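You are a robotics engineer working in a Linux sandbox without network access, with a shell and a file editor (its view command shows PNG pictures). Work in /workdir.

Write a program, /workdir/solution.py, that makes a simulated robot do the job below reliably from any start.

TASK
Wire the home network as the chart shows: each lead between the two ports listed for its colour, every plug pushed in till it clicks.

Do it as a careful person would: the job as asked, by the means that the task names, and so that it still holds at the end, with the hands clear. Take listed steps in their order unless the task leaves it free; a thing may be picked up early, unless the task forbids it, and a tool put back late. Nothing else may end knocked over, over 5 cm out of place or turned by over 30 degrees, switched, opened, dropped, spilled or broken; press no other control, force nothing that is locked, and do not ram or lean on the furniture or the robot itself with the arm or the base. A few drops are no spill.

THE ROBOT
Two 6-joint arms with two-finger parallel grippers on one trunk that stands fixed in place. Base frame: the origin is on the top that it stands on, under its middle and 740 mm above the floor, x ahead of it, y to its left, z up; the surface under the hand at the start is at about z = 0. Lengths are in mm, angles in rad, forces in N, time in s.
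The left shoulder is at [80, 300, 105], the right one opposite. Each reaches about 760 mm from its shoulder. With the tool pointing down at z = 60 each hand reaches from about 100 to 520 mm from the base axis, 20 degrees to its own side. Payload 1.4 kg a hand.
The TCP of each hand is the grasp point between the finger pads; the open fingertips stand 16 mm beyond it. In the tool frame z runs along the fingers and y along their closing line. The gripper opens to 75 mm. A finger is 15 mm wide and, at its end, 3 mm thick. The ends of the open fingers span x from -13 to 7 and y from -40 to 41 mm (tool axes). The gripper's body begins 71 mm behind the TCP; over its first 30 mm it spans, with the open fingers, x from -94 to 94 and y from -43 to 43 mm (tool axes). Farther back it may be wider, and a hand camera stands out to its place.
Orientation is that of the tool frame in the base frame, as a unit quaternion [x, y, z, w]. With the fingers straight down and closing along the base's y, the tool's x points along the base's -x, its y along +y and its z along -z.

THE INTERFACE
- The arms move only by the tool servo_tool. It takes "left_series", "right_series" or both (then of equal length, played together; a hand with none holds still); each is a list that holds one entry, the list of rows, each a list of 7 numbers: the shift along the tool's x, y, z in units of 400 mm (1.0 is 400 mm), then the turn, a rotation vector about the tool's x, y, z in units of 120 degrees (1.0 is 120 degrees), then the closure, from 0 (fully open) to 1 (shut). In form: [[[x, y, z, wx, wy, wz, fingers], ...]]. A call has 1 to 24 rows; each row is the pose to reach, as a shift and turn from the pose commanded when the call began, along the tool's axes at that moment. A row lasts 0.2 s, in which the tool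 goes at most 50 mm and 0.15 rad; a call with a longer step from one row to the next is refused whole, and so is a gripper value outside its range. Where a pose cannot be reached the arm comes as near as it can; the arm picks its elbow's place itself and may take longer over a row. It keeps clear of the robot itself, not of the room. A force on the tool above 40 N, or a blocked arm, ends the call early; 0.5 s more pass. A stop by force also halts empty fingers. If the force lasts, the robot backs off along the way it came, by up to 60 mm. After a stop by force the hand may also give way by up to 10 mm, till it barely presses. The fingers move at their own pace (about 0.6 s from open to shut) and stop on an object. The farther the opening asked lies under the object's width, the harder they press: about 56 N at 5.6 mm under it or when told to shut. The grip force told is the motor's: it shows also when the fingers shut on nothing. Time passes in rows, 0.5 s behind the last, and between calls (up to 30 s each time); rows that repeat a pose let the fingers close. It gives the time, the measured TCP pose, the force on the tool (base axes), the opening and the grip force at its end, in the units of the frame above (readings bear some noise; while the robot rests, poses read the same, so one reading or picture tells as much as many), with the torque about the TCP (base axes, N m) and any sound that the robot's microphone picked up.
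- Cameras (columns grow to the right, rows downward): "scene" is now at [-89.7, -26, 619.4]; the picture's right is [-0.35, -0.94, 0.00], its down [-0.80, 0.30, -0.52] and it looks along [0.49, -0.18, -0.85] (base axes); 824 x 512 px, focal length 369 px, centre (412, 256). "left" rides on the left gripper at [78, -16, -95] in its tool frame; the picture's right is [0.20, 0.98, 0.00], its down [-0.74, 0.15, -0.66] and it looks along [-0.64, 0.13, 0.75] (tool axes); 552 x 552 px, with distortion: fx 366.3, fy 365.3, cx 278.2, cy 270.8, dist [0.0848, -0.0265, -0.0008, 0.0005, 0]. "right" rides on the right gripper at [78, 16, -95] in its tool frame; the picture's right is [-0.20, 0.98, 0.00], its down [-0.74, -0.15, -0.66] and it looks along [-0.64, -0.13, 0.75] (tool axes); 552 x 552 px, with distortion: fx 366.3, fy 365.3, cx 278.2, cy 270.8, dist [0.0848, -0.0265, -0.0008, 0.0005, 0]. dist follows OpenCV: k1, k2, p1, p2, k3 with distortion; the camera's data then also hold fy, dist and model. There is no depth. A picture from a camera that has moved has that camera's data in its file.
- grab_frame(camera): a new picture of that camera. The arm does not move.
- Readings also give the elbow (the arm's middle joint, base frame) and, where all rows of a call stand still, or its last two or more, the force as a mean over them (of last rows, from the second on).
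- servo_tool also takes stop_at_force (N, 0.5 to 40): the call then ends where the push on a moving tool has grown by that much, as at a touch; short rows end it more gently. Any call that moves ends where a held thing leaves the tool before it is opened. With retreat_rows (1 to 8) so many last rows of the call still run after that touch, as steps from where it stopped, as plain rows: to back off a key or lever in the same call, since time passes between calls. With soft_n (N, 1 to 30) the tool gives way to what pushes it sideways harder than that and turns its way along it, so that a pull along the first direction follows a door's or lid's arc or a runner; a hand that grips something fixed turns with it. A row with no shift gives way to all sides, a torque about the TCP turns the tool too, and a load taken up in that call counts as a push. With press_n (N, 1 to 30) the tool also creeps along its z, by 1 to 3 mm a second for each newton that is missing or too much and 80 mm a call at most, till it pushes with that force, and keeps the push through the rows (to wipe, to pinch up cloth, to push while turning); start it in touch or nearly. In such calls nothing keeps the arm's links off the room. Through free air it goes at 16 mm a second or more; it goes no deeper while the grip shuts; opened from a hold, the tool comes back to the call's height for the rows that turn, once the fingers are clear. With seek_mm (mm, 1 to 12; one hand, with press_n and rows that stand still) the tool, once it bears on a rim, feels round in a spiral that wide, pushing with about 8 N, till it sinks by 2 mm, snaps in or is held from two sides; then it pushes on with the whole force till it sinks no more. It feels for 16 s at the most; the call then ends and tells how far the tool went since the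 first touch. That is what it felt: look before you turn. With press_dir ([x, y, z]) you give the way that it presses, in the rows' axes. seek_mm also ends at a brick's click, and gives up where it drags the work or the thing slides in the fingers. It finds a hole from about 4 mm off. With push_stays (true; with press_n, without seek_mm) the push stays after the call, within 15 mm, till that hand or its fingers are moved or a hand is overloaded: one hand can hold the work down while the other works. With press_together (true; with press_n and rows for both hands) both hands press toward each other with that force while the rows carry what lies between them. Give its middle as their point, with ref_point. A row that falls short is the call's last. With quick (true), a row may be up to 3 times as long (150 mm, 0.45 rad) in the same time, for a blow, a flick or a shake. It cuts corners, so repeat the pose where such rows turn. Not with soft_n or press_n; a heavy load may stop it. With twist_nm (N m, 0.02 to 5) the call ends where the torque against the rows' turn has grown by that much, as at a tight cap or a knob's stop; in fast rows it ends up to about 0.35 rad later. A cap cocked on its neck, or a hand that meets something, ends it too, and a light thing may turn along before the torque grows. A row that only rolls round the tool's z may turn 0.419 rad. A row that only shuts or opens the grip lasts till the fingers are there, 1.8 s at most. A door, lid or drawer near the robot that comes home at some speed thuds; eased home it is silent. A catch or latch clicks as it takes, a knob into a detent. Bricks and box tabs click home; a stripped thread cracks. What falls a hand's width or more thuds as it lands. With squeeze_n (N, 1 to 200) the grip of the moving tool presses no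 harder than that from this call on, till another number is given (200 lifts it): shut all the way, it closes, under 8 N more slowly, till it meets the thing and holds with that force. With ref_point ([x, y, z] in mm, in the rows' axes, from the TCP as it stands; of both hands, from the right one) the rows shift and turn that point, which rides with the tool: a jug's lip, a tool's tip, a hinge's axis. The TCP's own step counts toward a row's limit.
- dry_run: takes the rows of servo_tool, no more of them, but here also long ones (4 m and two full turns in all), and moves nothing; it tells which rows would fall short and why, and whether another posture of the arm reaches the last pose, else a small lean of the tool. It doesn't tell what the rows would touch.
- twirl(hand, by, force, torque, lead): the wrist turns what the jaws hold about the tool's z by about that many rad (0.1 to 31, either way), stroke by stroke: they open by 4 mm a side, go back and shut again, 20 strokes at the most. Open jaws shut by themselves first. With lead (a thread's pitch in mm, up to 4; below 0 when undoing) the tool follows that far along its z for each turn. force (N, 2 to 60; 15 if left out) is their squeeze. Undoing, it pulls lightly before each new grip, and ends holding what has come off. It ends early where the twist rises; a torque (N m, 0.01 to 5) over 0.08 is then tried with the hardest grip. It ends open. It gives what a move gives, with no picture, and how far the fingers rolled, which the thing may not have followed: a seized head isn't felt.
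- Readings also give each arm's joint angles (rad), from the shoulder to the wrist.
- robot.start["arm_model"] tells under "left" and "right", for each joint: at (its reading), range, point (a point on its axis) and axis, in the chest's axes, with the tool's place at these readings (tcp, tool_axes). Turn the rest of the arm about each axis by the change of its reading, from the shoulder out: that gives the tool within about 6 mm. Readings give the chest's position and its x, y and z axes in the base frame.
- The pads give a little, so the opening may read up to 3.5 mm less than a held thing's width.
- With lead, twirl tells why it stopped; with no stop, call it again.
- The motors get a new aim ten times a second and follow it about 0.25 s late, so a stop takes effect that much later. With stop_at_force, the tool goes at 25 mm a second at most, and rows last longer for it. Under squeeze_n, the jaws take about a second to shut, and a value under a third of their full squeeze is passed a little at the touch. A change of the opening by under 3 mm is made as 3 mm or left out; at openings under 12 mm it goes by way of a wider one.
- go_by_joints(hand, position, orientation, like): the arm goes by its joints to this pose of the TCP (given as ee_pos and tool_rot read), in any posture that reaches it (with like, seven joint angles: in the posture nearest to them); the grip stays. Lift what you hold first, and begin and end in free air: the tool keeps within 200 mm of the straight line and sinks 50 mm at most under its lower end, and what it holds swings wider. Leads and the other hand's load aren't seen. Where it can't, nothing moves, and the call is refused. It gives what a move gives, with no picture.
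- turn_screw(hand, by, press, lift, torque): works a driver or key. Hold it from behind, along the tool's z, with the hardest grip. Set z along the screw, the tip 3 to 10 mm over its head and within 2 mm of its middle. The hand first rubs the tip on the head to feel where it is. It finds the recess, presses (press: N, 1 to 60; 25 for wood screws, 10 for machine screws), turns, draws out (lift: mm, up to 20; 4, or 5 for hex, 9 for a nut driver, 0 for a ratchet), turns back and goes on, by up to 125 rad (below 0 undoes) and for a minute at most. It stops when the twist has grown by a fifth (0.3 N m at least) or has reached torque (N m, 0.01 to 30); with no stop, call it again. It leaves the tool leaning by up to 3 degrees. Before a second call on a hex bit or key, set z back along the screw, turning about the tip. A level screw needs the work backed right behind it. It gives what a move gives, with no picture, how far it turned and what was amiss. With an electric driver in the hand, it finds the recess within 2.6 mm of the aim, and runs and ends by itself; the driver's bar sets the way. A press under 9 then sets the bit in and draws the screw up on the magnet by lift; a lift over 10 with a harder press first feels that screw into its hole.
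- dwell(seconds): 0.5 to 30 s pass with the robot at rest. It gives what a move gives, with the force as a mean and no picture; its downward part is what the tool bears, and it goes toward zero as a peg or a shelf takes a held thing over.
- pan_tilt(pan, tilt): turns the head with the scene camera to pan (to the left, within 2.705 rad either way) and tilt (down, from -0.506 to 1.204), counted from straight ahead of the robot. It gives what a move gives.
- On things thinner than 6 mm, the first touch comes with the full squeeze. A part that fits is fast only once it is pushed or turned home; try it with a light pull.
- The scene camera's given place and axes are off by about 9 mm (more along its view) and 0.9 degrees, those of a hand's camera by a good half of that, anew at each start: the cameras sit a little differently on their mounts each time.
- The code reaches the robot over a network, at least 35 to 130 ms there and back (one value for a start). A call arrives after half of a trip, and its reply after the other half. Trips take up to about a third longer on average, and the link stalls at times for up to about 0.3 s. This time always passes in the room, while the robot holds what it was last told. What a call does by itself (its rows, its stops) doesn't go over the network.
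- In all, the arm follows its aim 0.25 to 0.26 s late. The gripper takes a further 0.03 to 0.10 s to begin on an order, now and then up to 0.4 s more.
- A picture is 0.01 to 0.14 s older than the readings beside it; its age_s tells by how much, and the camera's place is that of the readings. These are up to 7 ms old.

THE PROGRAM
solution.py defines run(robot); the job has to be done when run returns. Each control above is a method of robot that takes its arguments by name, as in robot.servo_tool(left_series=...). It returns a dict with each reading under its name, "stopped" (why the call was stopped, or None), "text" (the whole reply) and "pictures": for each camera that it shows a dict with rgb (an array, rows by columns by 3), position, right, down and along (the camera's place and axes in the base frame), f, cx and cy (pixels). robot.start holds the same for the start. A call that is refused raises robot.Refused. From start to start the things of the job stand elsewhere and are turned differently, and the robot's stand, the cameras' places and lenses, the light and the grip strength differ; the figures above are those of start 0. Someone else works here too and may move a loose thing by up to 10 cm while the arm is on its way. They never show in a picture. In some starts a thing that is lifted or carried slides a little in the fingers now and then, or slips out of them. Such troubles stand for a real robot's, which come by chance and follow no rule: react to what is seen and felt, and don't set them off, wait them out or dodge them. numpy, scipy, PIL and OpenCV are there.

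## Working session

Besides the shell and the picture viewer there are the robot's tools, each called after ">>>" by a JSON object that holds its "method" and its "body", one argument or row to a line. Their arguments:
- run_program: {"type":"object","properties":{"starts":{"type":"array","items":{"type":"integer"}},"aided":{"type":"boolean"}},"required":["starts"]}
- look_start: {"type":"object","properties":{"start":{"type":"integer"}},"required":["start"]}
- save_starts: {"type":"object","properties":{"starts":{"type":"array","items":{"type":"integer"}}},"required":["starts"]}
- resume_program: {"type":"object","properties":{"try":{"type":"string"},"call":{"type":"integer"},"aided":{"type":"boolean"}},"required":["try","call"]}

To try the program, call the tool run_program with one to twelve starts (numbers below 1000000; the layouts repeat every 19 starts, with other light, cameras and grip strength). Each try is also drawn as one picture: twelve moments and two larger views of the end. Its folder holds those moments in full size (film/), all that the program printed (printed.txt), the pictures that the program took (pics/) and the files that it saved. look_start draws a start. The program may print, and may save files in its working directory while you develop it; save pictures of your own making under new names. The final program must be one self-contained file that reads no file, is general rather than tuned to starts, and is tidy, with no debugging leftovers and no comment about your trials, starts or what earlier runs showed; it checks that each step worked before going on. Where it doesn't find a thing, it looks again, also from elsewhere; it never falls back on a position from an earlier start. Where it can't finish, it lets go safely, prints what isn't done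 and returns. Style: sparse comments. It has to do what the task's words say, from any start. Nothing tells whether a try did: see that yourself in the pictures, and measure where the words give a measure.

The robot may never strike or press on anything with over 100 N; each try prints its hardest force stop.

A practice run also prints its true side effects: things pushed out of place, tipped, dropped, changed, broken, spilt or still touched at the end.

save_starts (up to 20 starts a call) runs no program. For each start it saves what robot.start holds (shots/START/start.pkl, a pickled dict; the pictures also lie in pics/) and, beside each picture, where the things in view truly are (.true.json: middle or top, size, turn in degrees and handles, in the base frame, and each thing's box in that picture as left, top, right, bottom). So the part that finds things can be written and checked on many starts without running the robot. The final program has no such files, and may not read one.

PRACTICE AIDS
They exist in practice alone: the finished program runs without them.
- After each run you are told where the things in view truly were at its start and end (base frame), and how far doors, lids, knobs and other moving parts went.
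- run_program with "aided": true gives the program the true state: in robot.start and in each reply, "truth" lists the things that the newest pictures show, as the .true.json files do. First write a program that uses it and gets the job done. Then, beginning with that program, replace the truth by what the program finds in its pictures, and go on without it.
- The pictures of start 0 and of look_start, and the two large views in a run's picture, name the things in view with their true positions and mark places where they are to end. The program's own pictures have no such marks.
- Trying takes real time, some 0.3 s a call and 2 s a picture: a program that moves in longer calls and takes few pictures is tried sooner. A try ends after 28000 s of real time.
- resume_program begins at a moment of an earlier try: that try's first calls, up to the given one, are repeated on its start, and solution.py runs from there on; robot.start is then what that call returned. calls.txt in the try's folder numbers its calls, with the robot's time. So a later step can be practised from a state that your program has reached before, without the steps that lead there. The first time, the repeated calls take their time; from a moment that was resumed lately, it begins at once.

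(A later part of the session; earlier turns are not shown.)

```bash
cd /workdir && sed -n 1,105p src/b_edges.py
```

```text
# ---------------------------------------------------------------- fitting outlines to a picture

class Outline:
    """Points on a thing's edges, each with the edge's direction, the way outward, a kind and a spread in pixels."""

    def __init__(self):
        self.parts = []

    def line(self, a, b, out, kind, count, spread=0.45):
        a, b = np.asarray(a, float), np.asarray(b, float)
        steps = np.linspace(0.12, 0.88, count)[:, None]
        each = np.ones((count, 1))
        self.parts.append(np.hstack([a + steps * (b - a), each * unit(b - a), each * [*out, kind, spread]]))

    def array(self):
        return np.vstack(self.parts)


def across(view, T, edges):
    """Where the edge points fall in the picture, and the outward normals there."""
    uv = view.pixels(carry(T, edges[:, :3]))
    along = view.pixels(carry(T, edges[:, :3] + 0.1 * edges[:, 3:6])) - uv
    out = view.pixels(carry(T, edges[:, :3] + 0.1 * edges[:, 6:9])) - uv
    normal = unit(along[:, ::-1] * [1, -1])
    return uv, normal * np.where((normal * out).sum(1) < 0, -1, 1)[:, None]


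def fit_outline(view, T, outline, respond, prior, sigma, reaches, pivot):
    """Refines T (thing to camera) by its edges.

    The prior pose has the spread sigma (or that covariance) about pivot, a frame of the thing.
    Gives the pose, its information about pivot, the edge points in view and which of them fit.
    """
    back = inv(pivot)
    weight = np.linalg.inv(sigma if np.ndim(sigma) == 2 else np.diag(np.square(sigma)))
    x = untwist(inv(prior @ pivot) @ T @ pivot)
    info, edges, good = weight, np.zeros((0, 11)), np.zeros(0, bool)
    for reach in reaches:
        edges = outline(T)
        uv, normal = across(view, T, edges)
        seen = view.shows(uv) & view.shows(uv + 2 * normal) & view.shows(uv - 2 * normal)
        edges, uv, normal = edges[seen], uv[seen], normal[seen]
        good = np.zeros(len(edges), bool)
        if len(edges) < 6:
            break
        steps = np.arange(-reach - 3, reach + 3.01, 0.5)
        strength = respond(view, uv[:, None] + normal[:, None] * steps[:, None], edges[:, 9].astype(int))
        strength, steps = strength[:, 5:-5], steps[5:-5]
        peak = (strength[:, 1:-1] >= strength[:, :-2]) & (strength[:, 1:-1] > strength[:, 2:])
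        merit = peak * strength[:, 1:-1] * np.exp(-0.5 * (steps[1:-1] / reach) ** 2)
        k, rows = merit.argmax(1) + 1, np.arange(len(edges))
        a, b, c = strength[rows, k - 1], strength[rows, k], strength[rows, k + 1]
        found = (merit.max(1) > 0) & (b > 1)
        offset = steps[k] + 0.25 * np.clip((a - c) / np.minimum(a - 2 * b + c, -1e-9), -1, 1)
        target = (uv * normal).sum(1) + offset

        def misfit(v):
            return (view.pixels(carry(prior @ pivot @ twist(v) @ back, edges[:, :3])) * normal).sum(1) - target

        r = misfit(x)
        J = np.array([(misfit(x + 1e-4 * e) - r) / 1e-4 for e in np.eye(6)]).T
        dx = np.zeros(6)
        for scale in np.geomspace(reach, max(0.5, reach / 4), 6):
            w = found * np.minimum(b / 3, 1) / (1 + ((r + J @ dx) / scale) ** 2) ** 2 / edges[:, 10] ** 2
            info = J.T @ (J * w[:, None]) + weight
            dx = -np.linalg.solve(info, J.T @ (w * r) + weight @ x)
        x = x + dx
        good = found & (np.abs(r + J @ dx) < 0.9)
        T = prior @ pivot @ twist(x) @ back
    return T, info, edges, good


def best_shift(view, T, edges, respond, reach):
    """T, shifted across the picture by up to so many pixels to where its edges show best."""
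    uv, normal = across(view, T, edges)
    seen = view.shows(uv)
    if seen.sum() < 6:
        return T
    edges, uv, normal = edges[seen], uv[seen], normal[seen]
    far = np.ceil(1.5 * reach) + 3
    steps = np.arange(-far, far + 0.01, 0.5)
    strength = np.tanh(respond(view, uv[:, None] + normal[:, None] * steps[:, None], edges[:, 9].astype(int)) / 3)
    strength = gaussian_filter1d(np.maximum(strength, 0), 2, axis=1) / edges[:, 10:]
    moves = np.mgrid[-reach:reach + 1, -reach:reach + 1].reshape(2, -1).T
    at = np.round(2 * (normal @ moves.T + far)).astype(int)
    score = np.take_along_axis(strength, at, 1).sum(0) * (1 - 0.12 * (moves ** 2).sum(1) / reach ** 2)
    return shift(*moves[score.argmax()] * np.median(carry(T, edges[:, :3])[:, 2]) / view.focal) @ T


def slope(values):
    """Change per pixel along profiles that are sampled every half pixel."""
    return 2 * gaussian_filter1d(values, 1.2, axis=1, order=1, mode="nearest")


# ---------------------------------------------------------------- the row of devices

HOLE, FRAME, CASE = range(3)


def row_outline():
    o = Outline()
    for name, y in PORTS.items():
        shapes = [(HOLE, PORT_HOLE["USB" in name])]
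```

```bash
cd /workdir; cp -r src dev/src_old10; wc -l src/*; cat src/a_geom.py src/e_kin.py src/f_arm.py
```

```text
   150 src/a_geom.py
   210 src/b_edges.py
    56 src/c_fingers.py
   339 src/d_plugs.py
    59 src/e_cords.py
    43 src/e_kin.py
   244 src/f_arm.py
   488 src/g_hand.py
   540 src/h_task.py
  2129 total
"""Wires the home network: nine leads, each between the two ports that the chart lists.

Lengths are in mm. Poses are 4x4 matrices. The row frame stands on the table under the middle
of the switch's face: x into the devices, y to the left, z up. A plug's frame is at the tip of
its nose: x the way it points, z toward its latch.
"""
from contextlib import contextmanager, suppress

import cv2
import numpy as np
from scipy.ndimage import gaussian_filter1d
from scipy.spatial.transform import Rotation

CHART = {
    "red": ("modem LAN", "firewall WAN"),
    "yellow": ("firewall LAN", "switch 1"),
    "green": ("switch 3", "panel B"),
    "orange": ("switch 4", "panel A"),
    "blue": ("switch 5", "panel D"),
    "pink": ("switch 6", "panel E"),
    "purple": ("switch 7", "panel C"),
    "teal": ("switch 8", "server LAN"),
    "black": ("server USB", "backup USB"),
}

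# The equipment: each port's y, and each device's left and right y, height and colour.
PORTS = {
    "modem LAN": 289.8, "firewall WAN": 215.4, "firewall LAN": 179.1,
    **{f"switch {i + 1}": 109.2 - 31.2 * i for i in range(8)},
    **{f"panel {c}": -173.0 - 31.2 * i for i, c in enumerate("ABCDE")},
    "server LAN": -360.8, "server USB": -397.1, "backup USB": -467.8,
}
DEVICES = {
    "modem": (322.8, 256.0, 54.4, (215, 215, 215)),
    "firewall": (245.9, 147.9, 54.4, (190, 35, 35)),
    "switch": (137.7, -138.0, 54.3, (30, 70, 160)),
    "panel": (-148.3, -322.6, 54.3, (30, 30, 32)),
    "server": (-332.9, -425.0, 83.2, (115, 120, 128)),
    "backup": (-435.6, -499.0, 54.1, (200, 200, 205)),
}
PORT_Z = 27.5
PORT_FRAME = (18.7, 16.8)
PORT_HOLE = {False: (13.0, 9.0), True: (13.1, 5.5)}

DEG = np.pi / 180


def unit(v):
    v = np.asarray(v, float)
    return v / np.maximum(np.linalg.norm(v, axis=-1, keepdims=True), 1e-12)


def pose(rot=None, pos=(0, 0, 0)):
    T = np.eye(4)
    if rot is not None:
        T[:3, :3] = rot
    T[:3, 3] = pos
    return T


def shift(x=0.0, y=0.0, z=0.0):
    return pose(None, (x, y, z))


def twist(v):
    """The pose of a six-vector: shift, then rotation vector."""
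    return pose(cv2.Rodrigues(np.asarray(v[3:6], float))[0], v[:3])


def untwist(T):
    return np.r_[T[:3, 3], Rotation.from_matrix(T[:3, :3]).as_rotvec()]


def turn(yaw=0.0, pitch=0.0, roll=0.0):
    return pose(Rotation.from_euler("ZYX", [yaw, pitch, roll]).as_matrix())


def angles(T):
    return Rotation.from_matrix(T[:3, :3]).as_euler("ZYX")


def inv(T):
    return pose(T[:3, :3].T, -T[:3, :3].T @ T[:3, 3])


def carry(T, points):
    return np.asarray(points, float) @ T[:3, :3].T + T[:3, 3]


def wrap(a):
    return (a + np.pi) % (2 * np.pi) - np.pi


def sample(image, uv):
    flat = np.asarray(uv, np.float32).reshape(-1, uv.shape[-2], 2)
    out = cv2.remap(image, flat, None, cv2.INTER_LINEAR, borderMode=cv2.BORDER_REPLICATE)
    return out.reshape(uv.shape[:-1] + image.shape[2:])


class View:
    """A picture, turned upright, with its lens and the camera's pose in the frame in use."""

    def __init__(self, picture):
        self.rgb = np.asarray(picture["rgb"])
        self.size = np.array(self.rgb.shape[1::-1])
        self.focal = np.array([picture["f"], picture.get("fy", picture["f"])], float)
        self.centre = np.array([picture["cx"], picture["cy"]], float)
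        self.dist = np.array(picture.get("dist", np.zeros(5)), float)
        axes = np.array([picture["right"], picture["down"], picture["along"]], float).T
        self.on_hand = "dist" in picture
        if self.on_hand:
            self.rgb = self.rgb[::-1, ::-1]
            self.centre = self.size - 1 - self.centre
            self.dist = self.dist * [1, 1, -1, -1, 1]
            axes = axes * [-1, -1, 1]
        self.rgb = np.ascontiguousarray(self.rgb, np.float32)
        self.told = pose(Rotation.from_matrix(axes).as_matrix(), picture["position"])
        self.T = self.told
        self.hidden = np.zeros(self.rgb.shape[:2], np.uint8)

    def pixels(self, X):
        depth = np.maximum(X[..., 2], 1.0)
        x, y = X[..., 0] / depth, X[..., 1] / depth
        k1, k2, p1, p2, k3 = self.dist
        r2 = np.minimum(x * x + y * y, 1.6)
        gain = 1 + r2 * (k1 + r2 * (k2 + r2 * k3))
        u = x * gain + 2 * p1 * x * y + p2 * (r2 + 2 * x * x)
        v = y * gain + 2 * p2 * x * y + p1 * (r2 + 2 * y * y)
        return np.stack([u, v], -1) * self.focal + self.centre

    def project(self, points):
        return self.pixels(carry(inv(self.T), points))

    def on_plane(self, uv, z):
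        K = np.array([[self.focal[0], 0, self.centre[0]], [0, self.focal[1], self.centre[1]], [0, 0, 1]])
        xy = cv2.undistortPoints(np.asarray(uv, float).reshape(-1, 1, 2), K, self.dist)[:, 0]
        rays = np.c_[xy, np.ones(len(xy))] @ self.T[:3, :3].T
        return self.T[:3, 3] + rays * ((z - self.T[2, 3]) / np.minimum(rays[:, 2], -1e-3))[:, None]

    def shows(self, uv, margin=3):
        inside = ((uv > margin) & (uv < self.size - 1 - margin)).all(-1)
        at = np.clip(np.round(uv), 0, self.size - 1).astype(int)
        return inside & (self.hidden[at[..., 1], at[..., 0]] == 0)

    def hide(self, X):
        """Marks what lies behind the hull of these points, given in the camera's frame."""
        if X[:, 2].min() > 10:
            hull = cv2.convexHull(np.round(np.clip(self.pixels(X), -4000, 4000)).astype(np.int32))
            cv2.fillConvexPoly(self.hidden, hull, 1)
            cv2.polylines(self.hidden, [hull], True, 1, 2)


# ---------------------------------------------------------------- kinematics

JOINTS = [0, 1, 3, 4, 5, 6]


class Chain:
    def __init__(self, model, chest):
        self.at = np.array(model["at"])[JOINTS]
        self.points = np.array(model["point"])[JOINTS] + chest
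        self.axes = unit(np.array(model["axis"])[JOINTS])
        self.limits = np.array(model["range"])[JOINTS]
        self.tool = pose(Rotation.from_matrix(np.array(model["tool_axes"]).T).as_matrix(), model["tcp"] + chest)

    def forward(self, q):
        """The tool's pose and the Jacobian at the TCP."""
        T, axes, points = np.eye(4), [], []
        for axis, point, angle in zip(self.axes, self.points, q - self.at):
            axes.append(T[:3, :3] @ axis)
            points.append(carry(T, point))
            rot = cv2.Rodrigues(axis * angle)[0]
            T = T @ pose(rot, point - rot @ point)
        T = T @ self.tool
        axes = np.array(axes)
        return T, np.vstack([np.cross(axes, T[:3, 3] - np.array(points)).T, axes.T])

    def inverse(self, T, q, zeros):
        """The joint angles for a pose, and how far they fall short of it."""
        scale = np.array([1, 1, 1, 60, 60, 60.0])
        for _ in range(50):
            now, J = self.forward(q + zeros)
            miss = scale * np.r_[T[:3, 3] - now[:3, 3], Rotation.from_matrix(T[:3, :3] @ now[:3, :3].T).as_rotvec()]
            if np.linalg.norm(miss) < 0.01:
                break
            J = J * scale[:, None]
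            step = np.linalg.solve(J.T @ J + 20 * np.eye(6), J.T @ miss)
            J = J * (q != np.where(step < 0, *self.limits.T))
            step = np.linalg.solve(J.T @ J + 20 * np.eye(6), J.T @ miss)
            if np.abs(step).max() < 1e-5:
                break
            q = np.clip(q + step * min(1, 0.4 / np.abs(step).max()), *self.limits.T)
        return q, np.linalg.norm(miss)


# ---------------------------------------------------------------- an arm

# How far friction and weight hold each joint off its aim, and the joints' springs (N mm a rad).
LAG = np.array([6.5, 17, 16, 15, 15, 14]) * 1e-3
SAG = np.array([0, 2.5, 2.5, 0, 0, 0]) * 1e-3
SHAKE = LAG * [1, 1, -1, -1, 1, 1]
STIFFNESS = np.array([80, 80, 80, 11, 11, 11]) * 1e3
OPEN = 75.0
GENTLE, SNUG, FULL = 4, 20, 200
DOWN = pose(np.diag([-1.0, 1.0, -1.0]))
# Spreads of the base's place, the joints' zeros, the tool's place and a part that changes from pose to pose.
DOUBT = np.r_[14, 8, 3, 0.005, 0.005, 0.025, [0.035] * 6, [1.0] * 3, [0.008] * 3, [1.3] * 3, [0.005] * 3]
PLAY = np.r_[[0.7] * 3, [0.003] * 3]
STRAIN = np.r_[[2.0] * 3, [0.008] * 3]
# Points of the hand, each with the distance that it must keep from the post under the shoulder.
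HULL = np.array([(-25, 0, -52, 181), (96, 22, -108, 115), (-74, 0, -83, 123), (50, 0, -130, 127)])


class Mishap(Exception):
    """A step that did not work."""


def hand_pose(position, yaw=0.0, tilt=0.0):
    """The tool with its fingers leaning forward by tilt."""
    return shift(*position) @ turn(yaw, -tilt) @ DOWN


class Arm:
    """Moves the fingers to poses in the row frame, and learns from the ports where they truly are."""

    def __init__(self, robot, side, base, plugged):
        self.robot, self.side, self.base, self.plugged = robot, side, base, plugged
        self.chain = Chain(robot.start["arm_model"][side], np.array(robot.start["chest position"]))
        self.note(robot.start)
        self.aim, self.adrift = self.q.copy(), True
        self.opening, self.squeeze, self.clicked, self.stopped = OPEN, FULL, False, False
        self.held, self.colour = None, None
        self.told_mount = inv(self.chain.forward(self.q)[0]) @ View(robot.start["pictures"][side]).told
        self.mount = self.told_mount
        self.forget()

    def forget(self):
        self.error, self.doubt = np.zeros(24), np.diag(DOUBT ** 2)
        self.sighted_at = self.tool()

    def note(self, reply):
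        self.width = reply[self.side + "_width"]
        q = np.array(reply[self.side + "_joint angles"])[JOINTS]
        T, J = self.chain.forward(q)
        miss = np.array(reply[self.side + "_ee_pos"]) - T[:3, 3]
        self.q = q + J[:3].T @ np.linalg.solve(J[:3] @ J[:3].T + 1e4 * np.eye(3), miss)

    def listen(self, reply):
        self.clicked |= any(sound in str(reply.get("heard")) for sound in ("snap", "click"))

    def tool(self, q=None, error=None):
        q, e = self.q if q is None else q, self.error if error is None else error
        return twist(e[:6]) @ self.base @ self.chain.forward(q + e[6:12])[0] @ twist(e[12:18] + e[18:])

    def joints(self, tool, near=None):
        """The readings at which the fingers are at this pose, and how far they fall short."""
        e = self.error
        T = inv(twist(e[:6]) @ self.base) @ tool @ inv(twist(e[12:18] + e[18:]))
        return self.chain.inverse(T, self.q if near is None else near, e[6:12])

    def reaches(self, tool, spare=0.04):
        """Whether the arm can take this pose, with so much to spare in its joints and clear of the robot's posts."""
        q, short = self.joints(tool, self.chain.at)
        room = np.minimum(q - self.chain.limits[:, 0], self.chain.limits[:, 1] - q).min()
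        x, y, z = carry(self.chain.forward(q)[0], HULL[:, :3] * (1, np.sign(self.told_mount[1, 3]), 1)).T
        shoulder = np.linalg.norm([x - 27, y - self.chain.points[0, 1], np.maximum(z - 73, 0)], axis=0)
        return short < 0.5 and room > spare and (np.minimum(shoulder, np.hypot(x + 12, y) + 56) > HULL[:, 3]).all()

    def rows(self, aims):
        origin, closure = inv(self.chain.forward(self.aim)[0]), float(np.clip(1 - self.opening / OPEN, 0, 1))
        units = [400] * 3 + [120 * DEG] * 3
        return [[*map(float, untwist(origin @ self.chain.forward(q)[0]) / units), closure] for q in aims]

    def align(self):
        """Tells the arm its aim outright. Rows count from that aim, which is not known after a call that fell short."""
        T = self.chain.forward(self.aim)[0]
        with suppress(self.robot.Refused):
            reply = self.robot.go_by_joints(hand=self.side, position=T[:3, 3].tolist(), like=np.insert(self.aim, 2, 0).tolist(),
                                            orientation=Rotation.from_matrix(T[:3, :3]).as_quat().tolist())
            self.note(reply)
            self.listen(reply)
            self.adrift = bool(reply["stopped"])

    def play(self, aims):
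        """Sends joint aims as rows, in as many calls as they need. False if a call was stopped."""
        while aims:
            if self.adrift:
                self.align()
            aims = self.spaced(aims)
            part, aims = aims[:24], aims[24:]
            try:
                reply = self.robot.servo_tool(squeeze_n=FULL if self.opening else self.squeeze,
                                              **{self.side + "_series": [self.rows(part)]})
            except self.robot.Refused as refusal:
                raise Mishap("a move was refused") from refusal
            self.note(reply)
            self.listen(reply)
            self.aim = part[-1]
            if reply["stopped"] or "out of reach" in reply["text"]:
                self.aim, self.adrift = self.q.copy(), True
            if reply["stopped"]:
                self.stopped = True
                return False
        return True

    def path(self, *legs):
        """Joint aims for straight legs, each a pose and its mm a row, leading each joint by what its friction takes.

        Gives the aims, and the angles that the joints should then have.
        """
        here, q = self.tool(), self.q
        lead = np.clip(self.aim - q + SAG, -LAG, LAG)
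        aims, run = [], np.zeros(6)
        for target, pace in legs:
            way, spin = target[:3, 3] - here[:3, 3], untwist(inv(here) @ target)[3:]
            count = int(max(np.linalg.norm(way) / pace, np.linalg.norm(spin) / min(0.09, pace / 200))) + 1
            for k in np.arange(1, count + 1) / count:
                tool = shift(*k * way) @ here @ twist(np.r_[0, 0, 0, k * spin])
                step, short = self.joints(tool, q)
                if short > 0.5:
                    step, short = min((step, short), self.joints(tool, self.chain.at), key=lambda pair: pair[1])
                if short > (15 if k == 1 and target is legs[-1][0] else 40):
                    raise Mishap("out of reach")
                run = np.where(run * (step - q) < 0, 0, run) + step - q
                lead = np.where(np.abs(run) > 0.002, np.sign(run) * LAG, lead)
                aims.append(np.clip(step + lead - SAG, *self.chain.limits.T))
                q = step
            here = target
        return aims, q

    def move(self, *targets, pace=30.0, rest=2, settle=False):
        """Goes through these poses. To settle, a fading shake lets the joints slip to the middle of their friction's band."""
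        aims, q = self.path(*[(target, pace) for target in targets])
        if not settle:
            self.play(aims + aims[-1:] * rest)
            return
        shake = [q - SAG + SHAKE * a * (-1) ** k for k, a in enumerate(np.linspace(1.9, 0.7, 8))] + [q - SAG]
        if self.play(aims + shake) and np.linalg.norm((self.tool() - self.tool(q))[:3, 3]) > 3.5:
            self.adrift = True
            self.play(shake)

    def bearing(self, q, wrench):
        """How far the aims lie off the angles q for the held plug to press with this force and torque at its nose."""
        T, J = self.chain.forward(q + self.error[6:12])
        nose = T[:3, :3] @ self.held[:3]
        force, torque = nose[:, :3] @ wrench[:3], nose[:, :3] @ wrench[3:]
        return J.T @ np.r_[force, np.cross(nose[:, 3], force) + torque] / STIFFNESS

    def bear_down(self, force):
        """Presses the fingertips down for a moment."""
        aims, q = self.path((shift(0, 0, -6) @ self.tool(), 4))
        T, J = self.chain.forward(q + self.error[6:12])
        push = J.T @ np.r_[0, 0, -force, np.cross(16 * T[:3, 2], (0, 0, -force))] / STIFFNESS
        self.play(aims + [aims[-1] + share * push for share in (0.4, 0.7, 1, 1, 1, 0.4)] + [q - SAG])

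    def spaced(self, aims):
        """The aims with more between them where a row would be too long."""
        out, last = [], self.aim
        for q in aims:
            d = untwist(inv(self.chain.forward(last)[0]) @ self.chain.forward(q)[0])
            count = int(max(np.linalg.norm(d[:3]) / 45, np.linalg.norm(d[3:]) / 0.135)) + 1
            out += [last + (q - last) * (k + 1) / count for k in range(count)]
            last = q
        return out

    def spread(self, opening):
        self.opening = opening
        self.play([self.aim] * 3)

    def shut(self, squeeze):
        self.opening, self.squeeze = 0, squeeze
        self.play([self.aim] * 5)
        for _ in range(6):
            before = self.width
            if not self.play([self.aim]) or self.width > before - 0.3:
                break

    def picture(self):
        reply = self.robot.grab_frame(camera=self.side)
        self.listen(reply)
        view = View(reply["pictures"][self.side])
        view.T = self.tool() @ self.mount
        hide_fingers(view, self.mount, self.width)
        balance(view)
        return view

    def look(self, learn=True):
        """A picture from the hand, placed by the ports where they show."""
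        view = self.picture()
        view.behind_hand = view.hidden.copy()
        for port, colour in self.plugged.items():
            hide_plug(view, colour, seat(port, shape_of(colour).nose[0]))
        clear = view.hidden.copy()
        if self.held is not None:
            hide_plug(view, self.colour, self.tool() @ self.held)
        view.placed = self.sight(view, learn)
        view.hidden = clear
        return view

    def expect(self):
        """How the errors show in the tool's pose, and the spread of that pose."""
        here = self.tool()
        keep = np.r_[np.ones(18), [np.exp(-np.linalg.norm(here[:3, 3] - self.sighted_at[:3, 3]) / 120)] * 6]
        self.error = self.error * keep
        self.doubt = self.doubt * np.outer(keep, keep) + np.diag((1 - keep ** 2) * DOUBT ** 2)
        self.sighted_at = here = self.tool()
        H = np.array([untwist(inv(here) @ self.tool(error=self.error + 1e-5 * e)) / 1e-5 for e in np.eye(24)]).T
        return H, H @ self.doubt @ H.T + np.diag(PLAY ** 2)

    def tips(self):
        """How high the fingertips are."""
        return carry(self.tool(), (5, 0, 16))[2]

    def feel_table(self):
        """Learns from the fingertips resting on the table."""
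        H, spread = self.expect()
        up = self.tool()[2, :3]
        h = np.r_[up, np.cross((5, 0, 16), up)]
        gain = self.doubt @ H.T @ h / (h @ spread @ h + 0.5)
        self.error = self.error - gain * self.tips()
        self.doubt = self.doubt - np.outer(gain, h @ H @ self.doubt)

    def sight(self, view, learn=True, start=None):
        """Sets the view's pose by the ports that it shows, and learns from that unless the arm is strained."""
        H, spread = self.expect()
        view.T = self.tool() @ self.mount
        loose = spread if learn else spread + np.diag(STRAIN ** 2)
        T, info, ports, cases = fit_row(view, view.T if start is None else start, view.T, loose, inv(self.mount),
                                        [4, 3, 2, 1.5], 13 if start is None else 4)
        if ports.sum() < max(8, 0.45 * len(ports)) or ports.sum() + cases.sum() < 24:
            return False
        if learn:
            gain = self.doubt @ H.T @ np.linalg.inv(spread)
            self.error = self.error + gain @ untwist(inv(self.tool()) @ T @ inv(self.mount))
            self.doubt = self.doubt - gain @ (spread - np.linalg.inv(info)) @ gain.T
        view.T = T
        return True
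```

```bash
cd /workdir; cat src/g_hand.py
```

```text
# ---------------------------------------------------------------- what a hand does with a plug

TILT = 30 * DEG
CRUISE = 78.0
TOUCH = 0.5
ASKANCE = 55 * DEG
# Holds, each the fingers' tilt and the hand's turn against the plug. The firm ones can push it home.
FIRM = [(TILT, a * DEG) for a in (0, 22, -22)]
LIGHT = [(8 * DEG, a * DEG) for a in (0, 25, -25, 180)]
# Places for the pads, each how far ahead of the body's rear, whether above the cords, and how poor a choice it is.
PLACES = [(d, False, 0.1 * abs(d - 3)) for d in (-1, 1, 3, 5, 8, 12)] + [(d, True, 2 + 0.1 * abs(d - 6)) for d in (3, 6, 9, 12)]
UPRIGHT, ON_SIDE, INVERTED = range(3)
HAND_BODY = corners(np.array([[-94, -43, -101], [94, 43, -71]]))
FINGERS = corners(np.array([[-25, -46, -71], [12, 46, 22]]))


class Cramped(Mishap):
    """The plug cannot be taken as it lies."""


class Fumbled(Mishap):
    """The fingers did not get hold of the plug."""


class Unseated(Mishap):
    """The plug did not go home."""


def raised(T, z):
    return shift(0, 0, max(z - T[2, 3], 0)) @ T


def level(plug):
    return shift(*plug[:3, 3]) @ turn(heading(plug))


def lying(colour, x, y, yaw=0.0):
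    return shift(x, y, shape_of(colour).rest) @ turn(yaw)


def grasp_pose(colour, plug, hold=FIRM[0], along=0.0, aside=0.0):
    """The tool with its pads so far ahead of the rear of the plug's body, and down to its underside."""
    shape = shape_of(colour)
    pads = shift(*carry(plug, (shape.back + 7.5 + along, 0, 0))) @ turn(heading(plug) + hold[1])
    tilt = hold[0] + np.clip(plug[2, 0], -0.35, 0.07)
    return pads @ hand_pose((-5, aside, -shape.rest), 0, tilt) @ shift(-5, 0, -16)


class Surroundings:
    """What lies round a plug, on a half-millimetre grid.

    The cords of plugged leads are off the table near the row. Dark tells whether the black lead may be near.
    """

    def __init__(self, view, colour, plug, plugged, dark):
        self.shape = shape = shape_of(colour)
        self.plug, self.ports = level(plug), np.array([PORTS[port] for port in plugged])
        xs, ys = np.arange(-100, 20, 0.5), np.arange(-40, 40.1, 0.5)
        x, y = np.meshgrid(xs, ys, indexing="ij")
        points = grid_on(level(plug), xs, ys, 3 - shape.rest)
        half = np.where(x > shape.back, shape.body[1] / 2, np.where(x > -shape.length, 4.2, CORD / 2))
        foreign = [other for other in HUES if other != colour]
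        self.covered = clutter(view, grid_on(plug, xs[80:200], ys[76:85], 4), foreign).sum() > 40

        hidden = view.hidden.copy()
        for box in (shape.nose_box, shape.body_box):
            view.hide(carry(inv(view.T) @ plug, corners(box + [[-0.5], [0.5]])))
        same, bright, white, black = (clutter(view, points, colours) for colours in ([colour], HUES, ["white"], ["black"]))
        rise = ramp(points[..., :1], -140, -50) * (0, 0, 24)
        hung = {other for port, other in plugged.items() if abs(PORTS[port] - plug[1, 3]) < 80} - {colour, "black"}
        hanging = np.any([clutter(view, points + k * rise, [other]) for k in (0.5, 0.75, 1) for other in hung]
                         + [points[..., 0] > -3], 0) & (rise[..., 2] > 4)
        view.hidden = hidden

        def thick(mask, radius):
            return cv2.morphologyEx(np.uint8(mask), cv2.MORPH_OPEN, disc(radius)) > 0

        own = (np.abs(y) < half) & (x < 0)
        # What is dark right beside a lead is its shadow.
        black &= dark & (cv2.dilate(np.uint8(bright | white | own), disc(11)) == 0)
        self.own = own | thick(same & bright & (np.abs(y) < half + 2 + 6 * ramp(-x, 40, 70)), 1)
        near = cv2.dilate(np.uint8(self.own), disc(2)) > 0
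        self.high = (thick(bright & ~near | black, 8) | thick(white | hanging, 2)) & ~near
        self.low = thick(bright | black, 2) & ~near | self.high

    def strikes(self, pads, hold):
        """Whether the upper part of the fingers would meet the row or a plug in it."""
        ahead = np.linspace(-25, 15, 9) if hold in FIRM else np.linspace(-10, 34, 9)
        x, y, _ = grid_on(self.plug @ pads, ahead, np.linspace(-19, 19, 9), 0).reshape(-1, 3).T
        return x.max() > -1 or (np.abs(y[x > -50, None] - self.ports) < 7).any()

    def fingers(self, hold):
        """The best place for the pads, then the fingers' offset to the left, their opening and their room."""
        span, across = np.meshgrid(np.arange(-11, 5.5) if hold in FIRM else np.arange(-7, 7.5), np.arange(-28, 28.1, 0.5))
        offsets, options = across[:, 0], []
        for along, above, cost in PLACES:
            pads = shift(self.shape.back + 7.5 + along) @ turn(hold[1])
            others = self.high if above else self.low
            room = 0.5 * cv2.distanceTransform(np.uint8(~(self.own | others)), cv2.DIST_L2, 3)
            spots = 2 * (carry(pads, np.dstack([span, across, 0 * span]))[..., 1::-1] + (40, 100))
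            # The jaws must not sweep anything else in.
            met = offsets[sample(np.float32(others), spots).max(1) > 0.5]
            beyond = (offsets >= met[met >= 0].min(initial=99)) | (offsets <= met[met <= 0].max(initial=-99))
            free = np.minimum(sample(room, spots).min(1) - 1.7, np.where(beyond, -2, 5.5))
            merit = free - 0.12 * np.abs(np.abs(offsets) - 9)
            left, right = (np.where(side * offsets > 0, merit, -np.inf).argmax() for side in (1, -1))
            least = min(free[left], free[right])
            if not self.strikes(pads, hold):
                options.append((min(merit[left], merit[right]) - cost - 4 * (least < 0.3), along, above,
                                (offsets[left] + offsets[right]) / 2, offsets[left] - offsets[right] - 3.2, least))
        if not options:
            raise Cramped("no room for the fingers")
        return max(options)[1:]


class Hand(Arm):
    gripped, covered = 0.0, False

    def go(self, *targets, **how):
        """A move through free air."""
        self.move(*targets, **how)
        self.adrift |= np.abs((self.aim - self.q) / LAG).max() > 5
        self.check()

    def check(self):
        stopped, self.stopped = self.stopped, False
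        if self.held is not None and self.width < max(self.gripped - 3, 0.7):
            self.gripped = self.width
            if self.width < 0.7:
                self.held = None
            raise Mishap("the plug slipped")
        if stopped:
            raise Mishap("the arm was stopped")

    def travel(self, target, height=CRUISE, **how):
        self.go(raised(self.tool(), height), raised(target, height), target, **how)

    def within_reach(self, x, y, z, yaw=0.0, tilt=14 * DEG):
        """The nearest pose to this one that the arm can take."""
        x = min(x, -45)
        for dx, dy in sorted(np.mgrid[-80:81:20, -100:101:20].reshape(2, -1).T.tolist(), key=np.linalg.norm):
            tool = hand_pose((x + dx, y + dy, z), yaw, tilt)
            if x + dx <= -45 and self.reaches(tool):
                return tool
        raise Mishap("out of reach")

    def takes(self, colour, plug, hold=FIRM[0], along=0.0):
        grasp = grasp_pose(colour, plug, hold, along)
        return self.reaches(grasp) and self.reaches(shift(0, 0, 55) @ grasp)

    def withdraw(self):
        """Goes to its own side, out of the other hand's way."""
        home = hand_pose((*carry(self.base, (300, 345 if self.side == "left" else -345, 0))[:2], 150), 0, 12 * DEG)
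        if np.linalg.norm((self.tool() - home)[:3, 3]) > 30:
            try:
                self.go(raised(self.tool(), CRUISE), home, pace=40, rest=0)
            except Mishap:
                self.play([self.joints(T, self.chain.at)[0] for T in (raised(self.tool(), 150), home)])
                self.check()

    def calibrate(self, poses):
        """Finds the camera's place on the hand and the arm's errors. Gives the pictures and how well they match the row."""
        shots = []
        for x, y, z, yaw, tilt in poses:
            self.go(self.within_reach(x, y, z, yaw * DEG, tilt * DEG), pace=40, rest=4)
            shots.append((self.picture(), self.q))
        brightest = View(self.robot.start["pictures"][self.side])
        brightest.rgb = np.max([brightest.rgb] + [view.rgb for view, _ in shots], 0)
        self.mount = fit_mount(brightest, self.width, self.told_mount)[0]
        for view, _ in shots:
            hide_fingers(view, self.mount, self.width)
        # The ports repeat, so the picture that matches best goes first, and the others are sought close to that.
        finds = [find_row_near(view, self.tool(q) @ self.mount, 42) for view, q in shots]
        order = np.argsort([-agreement for _, agreement in finds])
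        for k in order:
            view, self.q = shots[k]
            found = max(finds[k], find_row_near(view, self.tool() @ self.mount, 12), key=lambda find: find[1])
            view.placed = self.sight(view, True, found[0])
            balance(view)
        self.q = shots[-1][1]
        return [view for view, _ in shots], np.mean([row_agreement(view, view.T) for view, _ in shots])

    def close_look(self, learn=True, both=False):
        view = self.look(learn)
        hide_fingers(view, self.mount, self.width, both)
        view.tool = view.T @ inv(self.mount)
        return view

    def hover(self, colour, plug, hold):
        """Looks at a plug from just above it. Gives the picture and the plug's pose."""
        self.travel(shift(0, 0, 32) @ grasp_pose(colour, plug, hold), settle=True)
        view = self.close_look(both=True)
        fitted, good = fit_lying(view, colour, plug)
        if good.sum() >= max(16, 0.4 * len(good)):
            return view, fitted
        x, y, _ = middle_of(plug)
        found = find_plugs(view, colour, (x - 16, x + 16, y - 16, y + 16), True)
        if not found:
            raise Mishap("the plug is not there")
        return view, grounded(view, colour, found[0][1])

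    def flank(self, colour, plug, side):
        """Looks at the left or right of a plug that lies on its side. Positive if its latch is there."""
        self.opening = 60
        view, plug = self.hover(colour, plug, (TILT, -side * ASKANCE))
        plug = plug @ turn(0, 0, -side * 90 * DEG)
        return latch_aside(view, fit_plug(view, colour, plug, plug, (2, 2, 2, 0.1, 0.04, 0.06), FINE, 4)[0])

    def fumble(self, reason):
        self.let_go(min(self.width + 10, 30))
        raise Fumbled(reason)

    def descend(self, grasp, careful, deeper):
        """Lowers the open fingers, aiming so much deeper. False if they come to rest well above the grasp."""
        if careful or abs((inv(grasp) @ self.tool())[1, 3]) > 3:
            self.go(shift(0, 0, 24) @ grasp, pace=8, settle=True)
        self.move(shift(0, 0, 20) @ grasp, shift(0, 0, -deeper) @ grasp, pace=6)
        if self.stopped or self.tool()[2, 3] > grasp[2, 3] + 20:
            self.fumble("the fingers met something")
        return self.tool()[2, 3] < grasp[2, 3] + max(7.5, 3 - deeper)

    def pick(self, colour, plug, hold, dark):
        """Takes hold of a plug. Tells which way up it lies."""
        self.opening = 32
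        view, plug = self.hover(colour, plug, hold)
        around = Surroundings(view, colour, plug, self.plugged, dark)
        along, above, aside, opening, room = around.fingers(hold)
        self.opening, self.covered = opening if room > -1 else opening + 3, around.covered
        plug = self.tool() @ inv(view.tool) @ plug
        for dodge in np.array([0, 1.8, -1.8]) * np.copysign(1, aside):
            if self.descend(grasp_pose(colour, plug, hold, along, aside - dodge), room < 3.5 or dodge, -CORD if above else 7):
                break
        plug = inv(self.tool()) @ plug
        if not above and room > 1.5 and middle_of(self.tool() @ plug)[2] < 7.5 and self.tips() < 5:
            self.feel_table()
        return self.close_on(colour, self.tool() @ plug, along, above)

    def close_on(self, colour, plug, along, above=False):
        """Shuts the fingers on the plug that lies between them."""
        shape, view = shape_of(colour), self.close_look(learn=False, both=True)
        plug = view.tool @ inv(self.tool()) @ plug
        plug = fit_plug(view, colour, plug, plug, (2, 2, 2, 0.03, 0.02, 0.04), (6,) + FINE, 10)[0]
        latch = latch_up(view, plug)
        plug, view.T = self.tool() @ inv(view.tool) @ plug, self.tool() @ self.mount
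        plug = grounded(view, colour, plug)
        pivot = shift(shape.back + 7.5 + along)
        ahead = unit(-self.tool()[:3, 0] * (1, 1, 0))
        off = np.clip(((plug @ pivot)[:3, 3] - carry(self.tool(), (5, 0, 16))) @ ahead - 5, -8, 8)
        if abs(off) > 3.5:
            there = shift(*off * ahead) @ self.tool()
            self.go(shift(0, 0, 4) @ self.tool(), shift(0, 0, 4) @ there, there, pace=3)
        elif not above:
            self.play([self.q - SAG])
        self.clasp(shape, above)
        # The jaws centre the plug and square it to themselves.
        guess = inv(self.tool()) @ plug @ pivot
        axis, across = unit(guess[:3, 0] * (1, 0, 1)), np.array([0, np.sign(guess[1, 1]), 0])
        guess = pose(np.array([axis, across, np.cross(axis, across)]).T, guess[:3, 3] * (1, 0, 1))
        self.held, self.colour, self.gripped = guess @ inv(pivot), colour, self.width
        view = self.close_look(learn=False)
        latch += latch_up(view, self.refit(view)[0])
        if not -1.6 < self.width - shape.body[1] < 0.6:
            return ON_SIDE
        return INVERTED if latch < 2 and shape is NETWORK else UPRIGHT

    def clasp(self, shape, above):
        """Shuts the fingers gently: higher up if they catch a cord as well, lower if they catch nothing."""
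        opening, diagonal = self.opening, np.hypot(*shape.body[1:])
        for step in (3.5 if above else 7.0, 3.0, 2.0, 0):
            self.shut(GENTLE)
            if shape.body[1] + 0.6 < self.width < diagonal:
                # Sliding down the sides of a tipped plug, they set it square.
                self.move(shift(0, 0, 3) @ self.tool(), pace=3, rest=0)
                self.bear_down(10)
            wide, narrow = self.width > shape.body[1] + 0.6, self.width < shape.body[2] - 1.5
            if self.stopped or not step or not (wide or narrow and self.tips() > 3):
                break
            self.spread(max(opening, self.width + 4))
            self.go(shift(0, 0, step if wide else -step) @ self.tool(), pace=3)
        if not self.stopped:
            self.shut(SNUG)
        if self.stopped or not shape.body[2] - 2 < self.width < diagonal:
            self.fumble("the grip missed")

    def retake(self, plug):
        """Sets the held plug down here and takes it anew, firmly. The open fingers keep it from springing away."""
        self.lower(plug)
        self.held = None
        self.spread(self.width + 7)
        grasp = grasp_pose(self.colour, plug, along=3)
        self.go(shift(0, 0, 2) @ grasp, pace=10, rest=0)
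        self.go(shift(0, 0, -5) @ grasp, pace=5)
        return self.close_on(self.colour, plug, 3)

    def pinch(self, colour, points, yaw, reach):
        """Takes a cord at the middle one of these points, which lead toward a nose that is so far ahead."""
        middle, way = points[len(points) // 2], points[-1] - points[0]
        self.opening = 36
        self.travel(hand_pose((*middle[:2], 50), yaw), settle=True)
        view = self.close_look(both=True)
        moved = cord_shift(view, colour, points)
        if moved is None:
            raise Mishap("the cord is not there")
        self.opening = 16
        x, y, _ = carry(self.tool() @ inv(view.tool), middle + moved)
        self.descend(hand_pose((x, y, 16), yaw), True, 7)
        self.play([self.q - SAG])
        self.shut(2 * GENTLE)
        if self.stopped or not 1.5 < self.width < 7:
            self.fumble("the grip missed")
        self.shut(SNUG)
        self.held = inv(self.tool()) @ lying(colour, x, y, np.arctan2(way[1], way[0])) @ shift(reach)
        self.colour, self.gripped, self.covered = colour, 0.0, True

    def holding(self, plug):
        """The tool's pose for the held plug to be here."""
        return plug @ inv(self.held)

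    def bring(self, *places, pace=22):
        """Lifts the held plug, from under a cord if need be, and carries it through those of these poses that are in reach."""
        here = self.tool() @ self.held
        drawn = self.holding(shift(*(-40 * level(here)[:2, 0]), 1) @ here)
        if self.covered and self.reaches(drawn):
            self.go(drawn, raised(drawn, CRUISE), pace=12, rest=0)
        else:
            self.go(raised(self.tool(), 45), pace=12, rest=0)
        self.covered = False
        tools = [self.holding(plug) for plug in places]
        self.go(*[tool for tool in tools[:-1] if self.reaches(tool)], tools[-1], pace=pace, rest=0)

    def let_go(self, opening):
        self.held = None
        self.spread(opening)
        self.move(raised(shift(0, 0, 25) @ self.tool(), CRUISE), pace=15, rest=0)
        self.stopped = False

    def lower(self, plug):
        # The hand's body clears the table only up to a certain tilt.
        plug = plug @ turn(0, max(np.arccos(np.clip(-self.holding(plug)[2, 2], -1, 1)) - 35 * DEG, 0))
        self.go(self.holding(shift(0, 0, 14) @ plug), self.holding(plug), pace=10)

    def lay(self, plug):
        self.lower(plug)
        self.let_go(self.width + 10)

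    def roll_route(self, colour, plug, side, landings):
        """The best poses to turn a plug about a quarter over to that side, above one of these places, after their cost."""
        held = inv(grasp_pose(colour, plug, LIGHT[0])) @ plug
        trials = [(2 * k + 1.5 * abs(yaw - heading(plug) / DEG) - 2.5 * roll, k, yaw, roll)
                  for k in range(len(landings)) for yaw in range(-60, 61, 15) for roll in range(66, 85, 6)]
        for cost, k, yaw, roll in sorted(trials):
            flat = shift(*middle_of(landings[k])[:2]) @ turn(yaw * DEG) @ shift(22)
            end = flat @ turn(0, 0, -side * roll * DEG)
            low, wrist = carry(end @ inv(held), HAND_BODY), carry(end @ inv(held), (0, 0, -250))
            if low[:, 0].max() > (-50 if self.plugged else -20) or not TABLE[2] < wrist[1] < TABLE[3]:
                continue
            end = shift(0, 0, max(16 - low[:, 2].min(), 30)) @ end
            route = [raised(flat @ shift(0, -40 * side), 75), raised(shift(*-20 * side * flat[:3, 1]) @ end, 100), end]
            if all(self.reaches(T @ inv(held), 0.25) for T in route[::-1]):
                return cost, route
        return None

    def roll(self, route):
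        self.bring(*route, pace=16)
        self.go(self.holding(route[-1]))
        self.held = None
        self.spread(40)
        back = self.tool() @ shift(0, 0, -25)
        self.go(back, shift(0, 0, 40) @ back, pace=10, rest=0)
        self.go(self.within_reach(*carry(route[-1], (-40, 0, 0))[:2], 120), pace=25, rest=0)

    def refit(self, view):
        """Finds the plug between the fingers anew, also where it has slid. Gives the fit and the share of edges that agree."""
        guess = view.tool @ self.held
        plug, _, good = fit_plug(view, self.colour, guess, guess, (0.8, 0.3, 0.8, 0.01, 0.02, 0.012), FINE)
        if good.sum() < 0.7 * len(good):
            slid, _, better = fit_plug(view, self.colour, guess, guess, (3, 0.3, 3, 0.01, 0.1, 0.012), (6,) + FINE, 16)
            if better.sum() > max(1.15 * good.sum(), 0.5 * len(better)):
                plug, good = slid, better
        self.held = inv(view.tool) @ plug
        return plug, good.sum() / max(len(good), 1)

    def offset(self, port):
        """Where the held plug's nose is seen to be, from the port's mouth."""
        return (inv(seat(port, 0)) @ self.close_look(learn=False).tool @ self.held)[:3, 3]

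    def prod(self, port, aside, start=-8):
        """Brings the nose against the device, so far to the left of the port and above it."""
        back, ahead = (self.holding(seat(port, depth) @ shift(0, *aside)) for depth in (start, 2.5))
        aims, q = self.path((back, 4), (ahead, 2.5))
        self.play(aims + [aims[-1] + self.bearing(q, force * np.eye(6)[0]) for force in (0, 1.5, 3.5, 3.5)])
        self.check()
        return self.offset(port)

    def gauge(self, port):
        """Touches the face above the port, which tells how far from the camera the nose is."""
        depth = self.prod(port, (0, 14), -14)[0]
        ray = self.tool()[:3, :3] @ unit(self.held[:3, 3] - self.mount[:3, 3])
        self.held = shift(*np.clip(TOUCH - depth, -12, 12) / ray[0] * ray @ self.tool()[:3, :3]) @ self.held
        self.go(self.holding(shift(0, 0, 14) @ seat(port, -9)), self.holding(seat(port, -9)), pace=6, rest=0)

    def rock(self, port, force, depth, cycles=3, thrust=0.0):
        """Pushes the held plug on, rocking it from side to side. Thrust along the fingers adds to what the wrist can give."""
        tool = self.holding(seat(port, depth))
        q = self.joints(tool)[0]
        push, twisting = self.bearing(q, np.eye(6)[0]), self.bearing(q, 1100 * np.eye(6)[5])
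        push *= min(force, ((0.45 - np.abs(twisting)) / np.abs(push)).min())
        T, J = self.chain.forward(q + self.error[6:12])
        push += thrust * T[:3, 2] @ J[:3] / STIFFNESS
        return self.play([q - SAG + push + way * twisting for way in (1, 1, -1, -1) * cycles + (0,)])

    def ease(self, port, depth):
        q = self.joints(self.holding(seat(port, depth)))[0]
        self.play([q - SAG + self.bearing(q, 2 * np.eye(6)[0]) + SHAKE * a for a in (1.5, -1.2, 0.9, 0)])

    def enter(self, port):
        """Sets the held plug's nose into the port."""
        self.squeeze = FULL
        self.go(self.holding(shift(0, 0, 30) @ seat(port, -20)), self.holding(shift(0, 0, 14) @ seat(port, -15)), pace=15)
        share = self.refit(self.close_look())[1]
        if share < 0.3 or abs(np.arccos(-self.holding(np.eye(4))[2, 2]) - TILT) > 15 * DEG:
            raise Mishap("the plug has shifted between the fingers")
        self.gauge(port)
        lean, last = np.zeros(2), np.full(2, np.inf)
        for dither in [(0, 0), (0, 0), (0, 1.5), (0, -1.5), (1.5, 0), (-1.5, 0), (0, 3), (0, -3)]:
            seen = self.prod(port, lean + dither)
            depth, miss = seen[0], seen[1:]
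            if np.linalg.norm(miss) > 12:
                break
            # A nose that comes to the same place whatever the aim is caught by the port's mouth.
            caught = np.linalg.norm(miss - last) < 0.5
            if caught or np.linalg.norm(miss - dither) < 2 or depth > 1.5 and np.linalg.norm(miss) < 3.8:
                self.rock(port, 20 if caught else 12, 4, 2, 4 * caught)
                seen = self.offset(port)
                if self.clicked or seen[0] > np.clip(depth + 1.5, 2, 4.5) and np.linalg.norm(seen[1:]) < 3.8:
                    return
            lean, last = np.clip(lean - 0.8 * (miss - dither), -8, 8), miss
        raise Unseated("the plug missed its port")

    def press(self, port, forces):
        """Pushes the plug on till it clicks."""
        home = shape_of(self.colour).nose[0]
        for force, thrust in forces:
            if self.clicked or not self.rock(port, force, home - 2, 3, thrust):
                break
        self.ease(port, home if self.clicked else home - 4)

    def push_home(self, port, colour, tilt):
        """Takes a half-seated plug with the hand low behind it, which gives a harder push, and presses it on."""
        shape = shape_of(colour)
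        plug = seat(port, shape.nose[0] - 4)
        grasp = grasp_pose(colour, plug, (tilt, 0.0), -1)
        self.held = None
        self.spread(shape.body[1] + 10)
        self.go(shift(0, 0, 16) @ grasp, pace=10, settle=True)
        self.look()
        self.go(grasp, pace=5)
        self.shut(SNUG)
        self.squeeze, self.gripped = FULL, self.width
        self.held, self.colour = inv(self.close_look(learn=False).tool) @ plug, colour
        self.check()
        self.press(port, [(24, 3), (30, 7), (30, 11), (30, 0)])

    def finish(self, port, colour):
        for tilt in (44, 48):
            if not self.clicked:
                self.push_home(port, colour, tilt * DEG)
        if not self.clicked:
            raise Unseated("no click")
        self.plugged[port] = colour
        self.let_go(self.width + 11)

    def plug_in(self, port):
        self.clicked = False
        self.enter(port)
        self.press(port, [(18, 4), (24, 7), (24, 11)])
        self.finish(port, self.colour)

    def can_lay(self, plug):
        return self.reaches(self.holding(plug)) and self.reaches(shift(0, 0, 55) @ self.holding(plug))

    def back_out(self):
        """Draws the held plug straight back, if it is at a port."""
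        here = self.tool() @ self.held
        if here[0, 3] > -30 and here[2, 3] > 15:
            self.go(self.holding(shift(-30 - here[0, 3]) @ here), pace=6)
```

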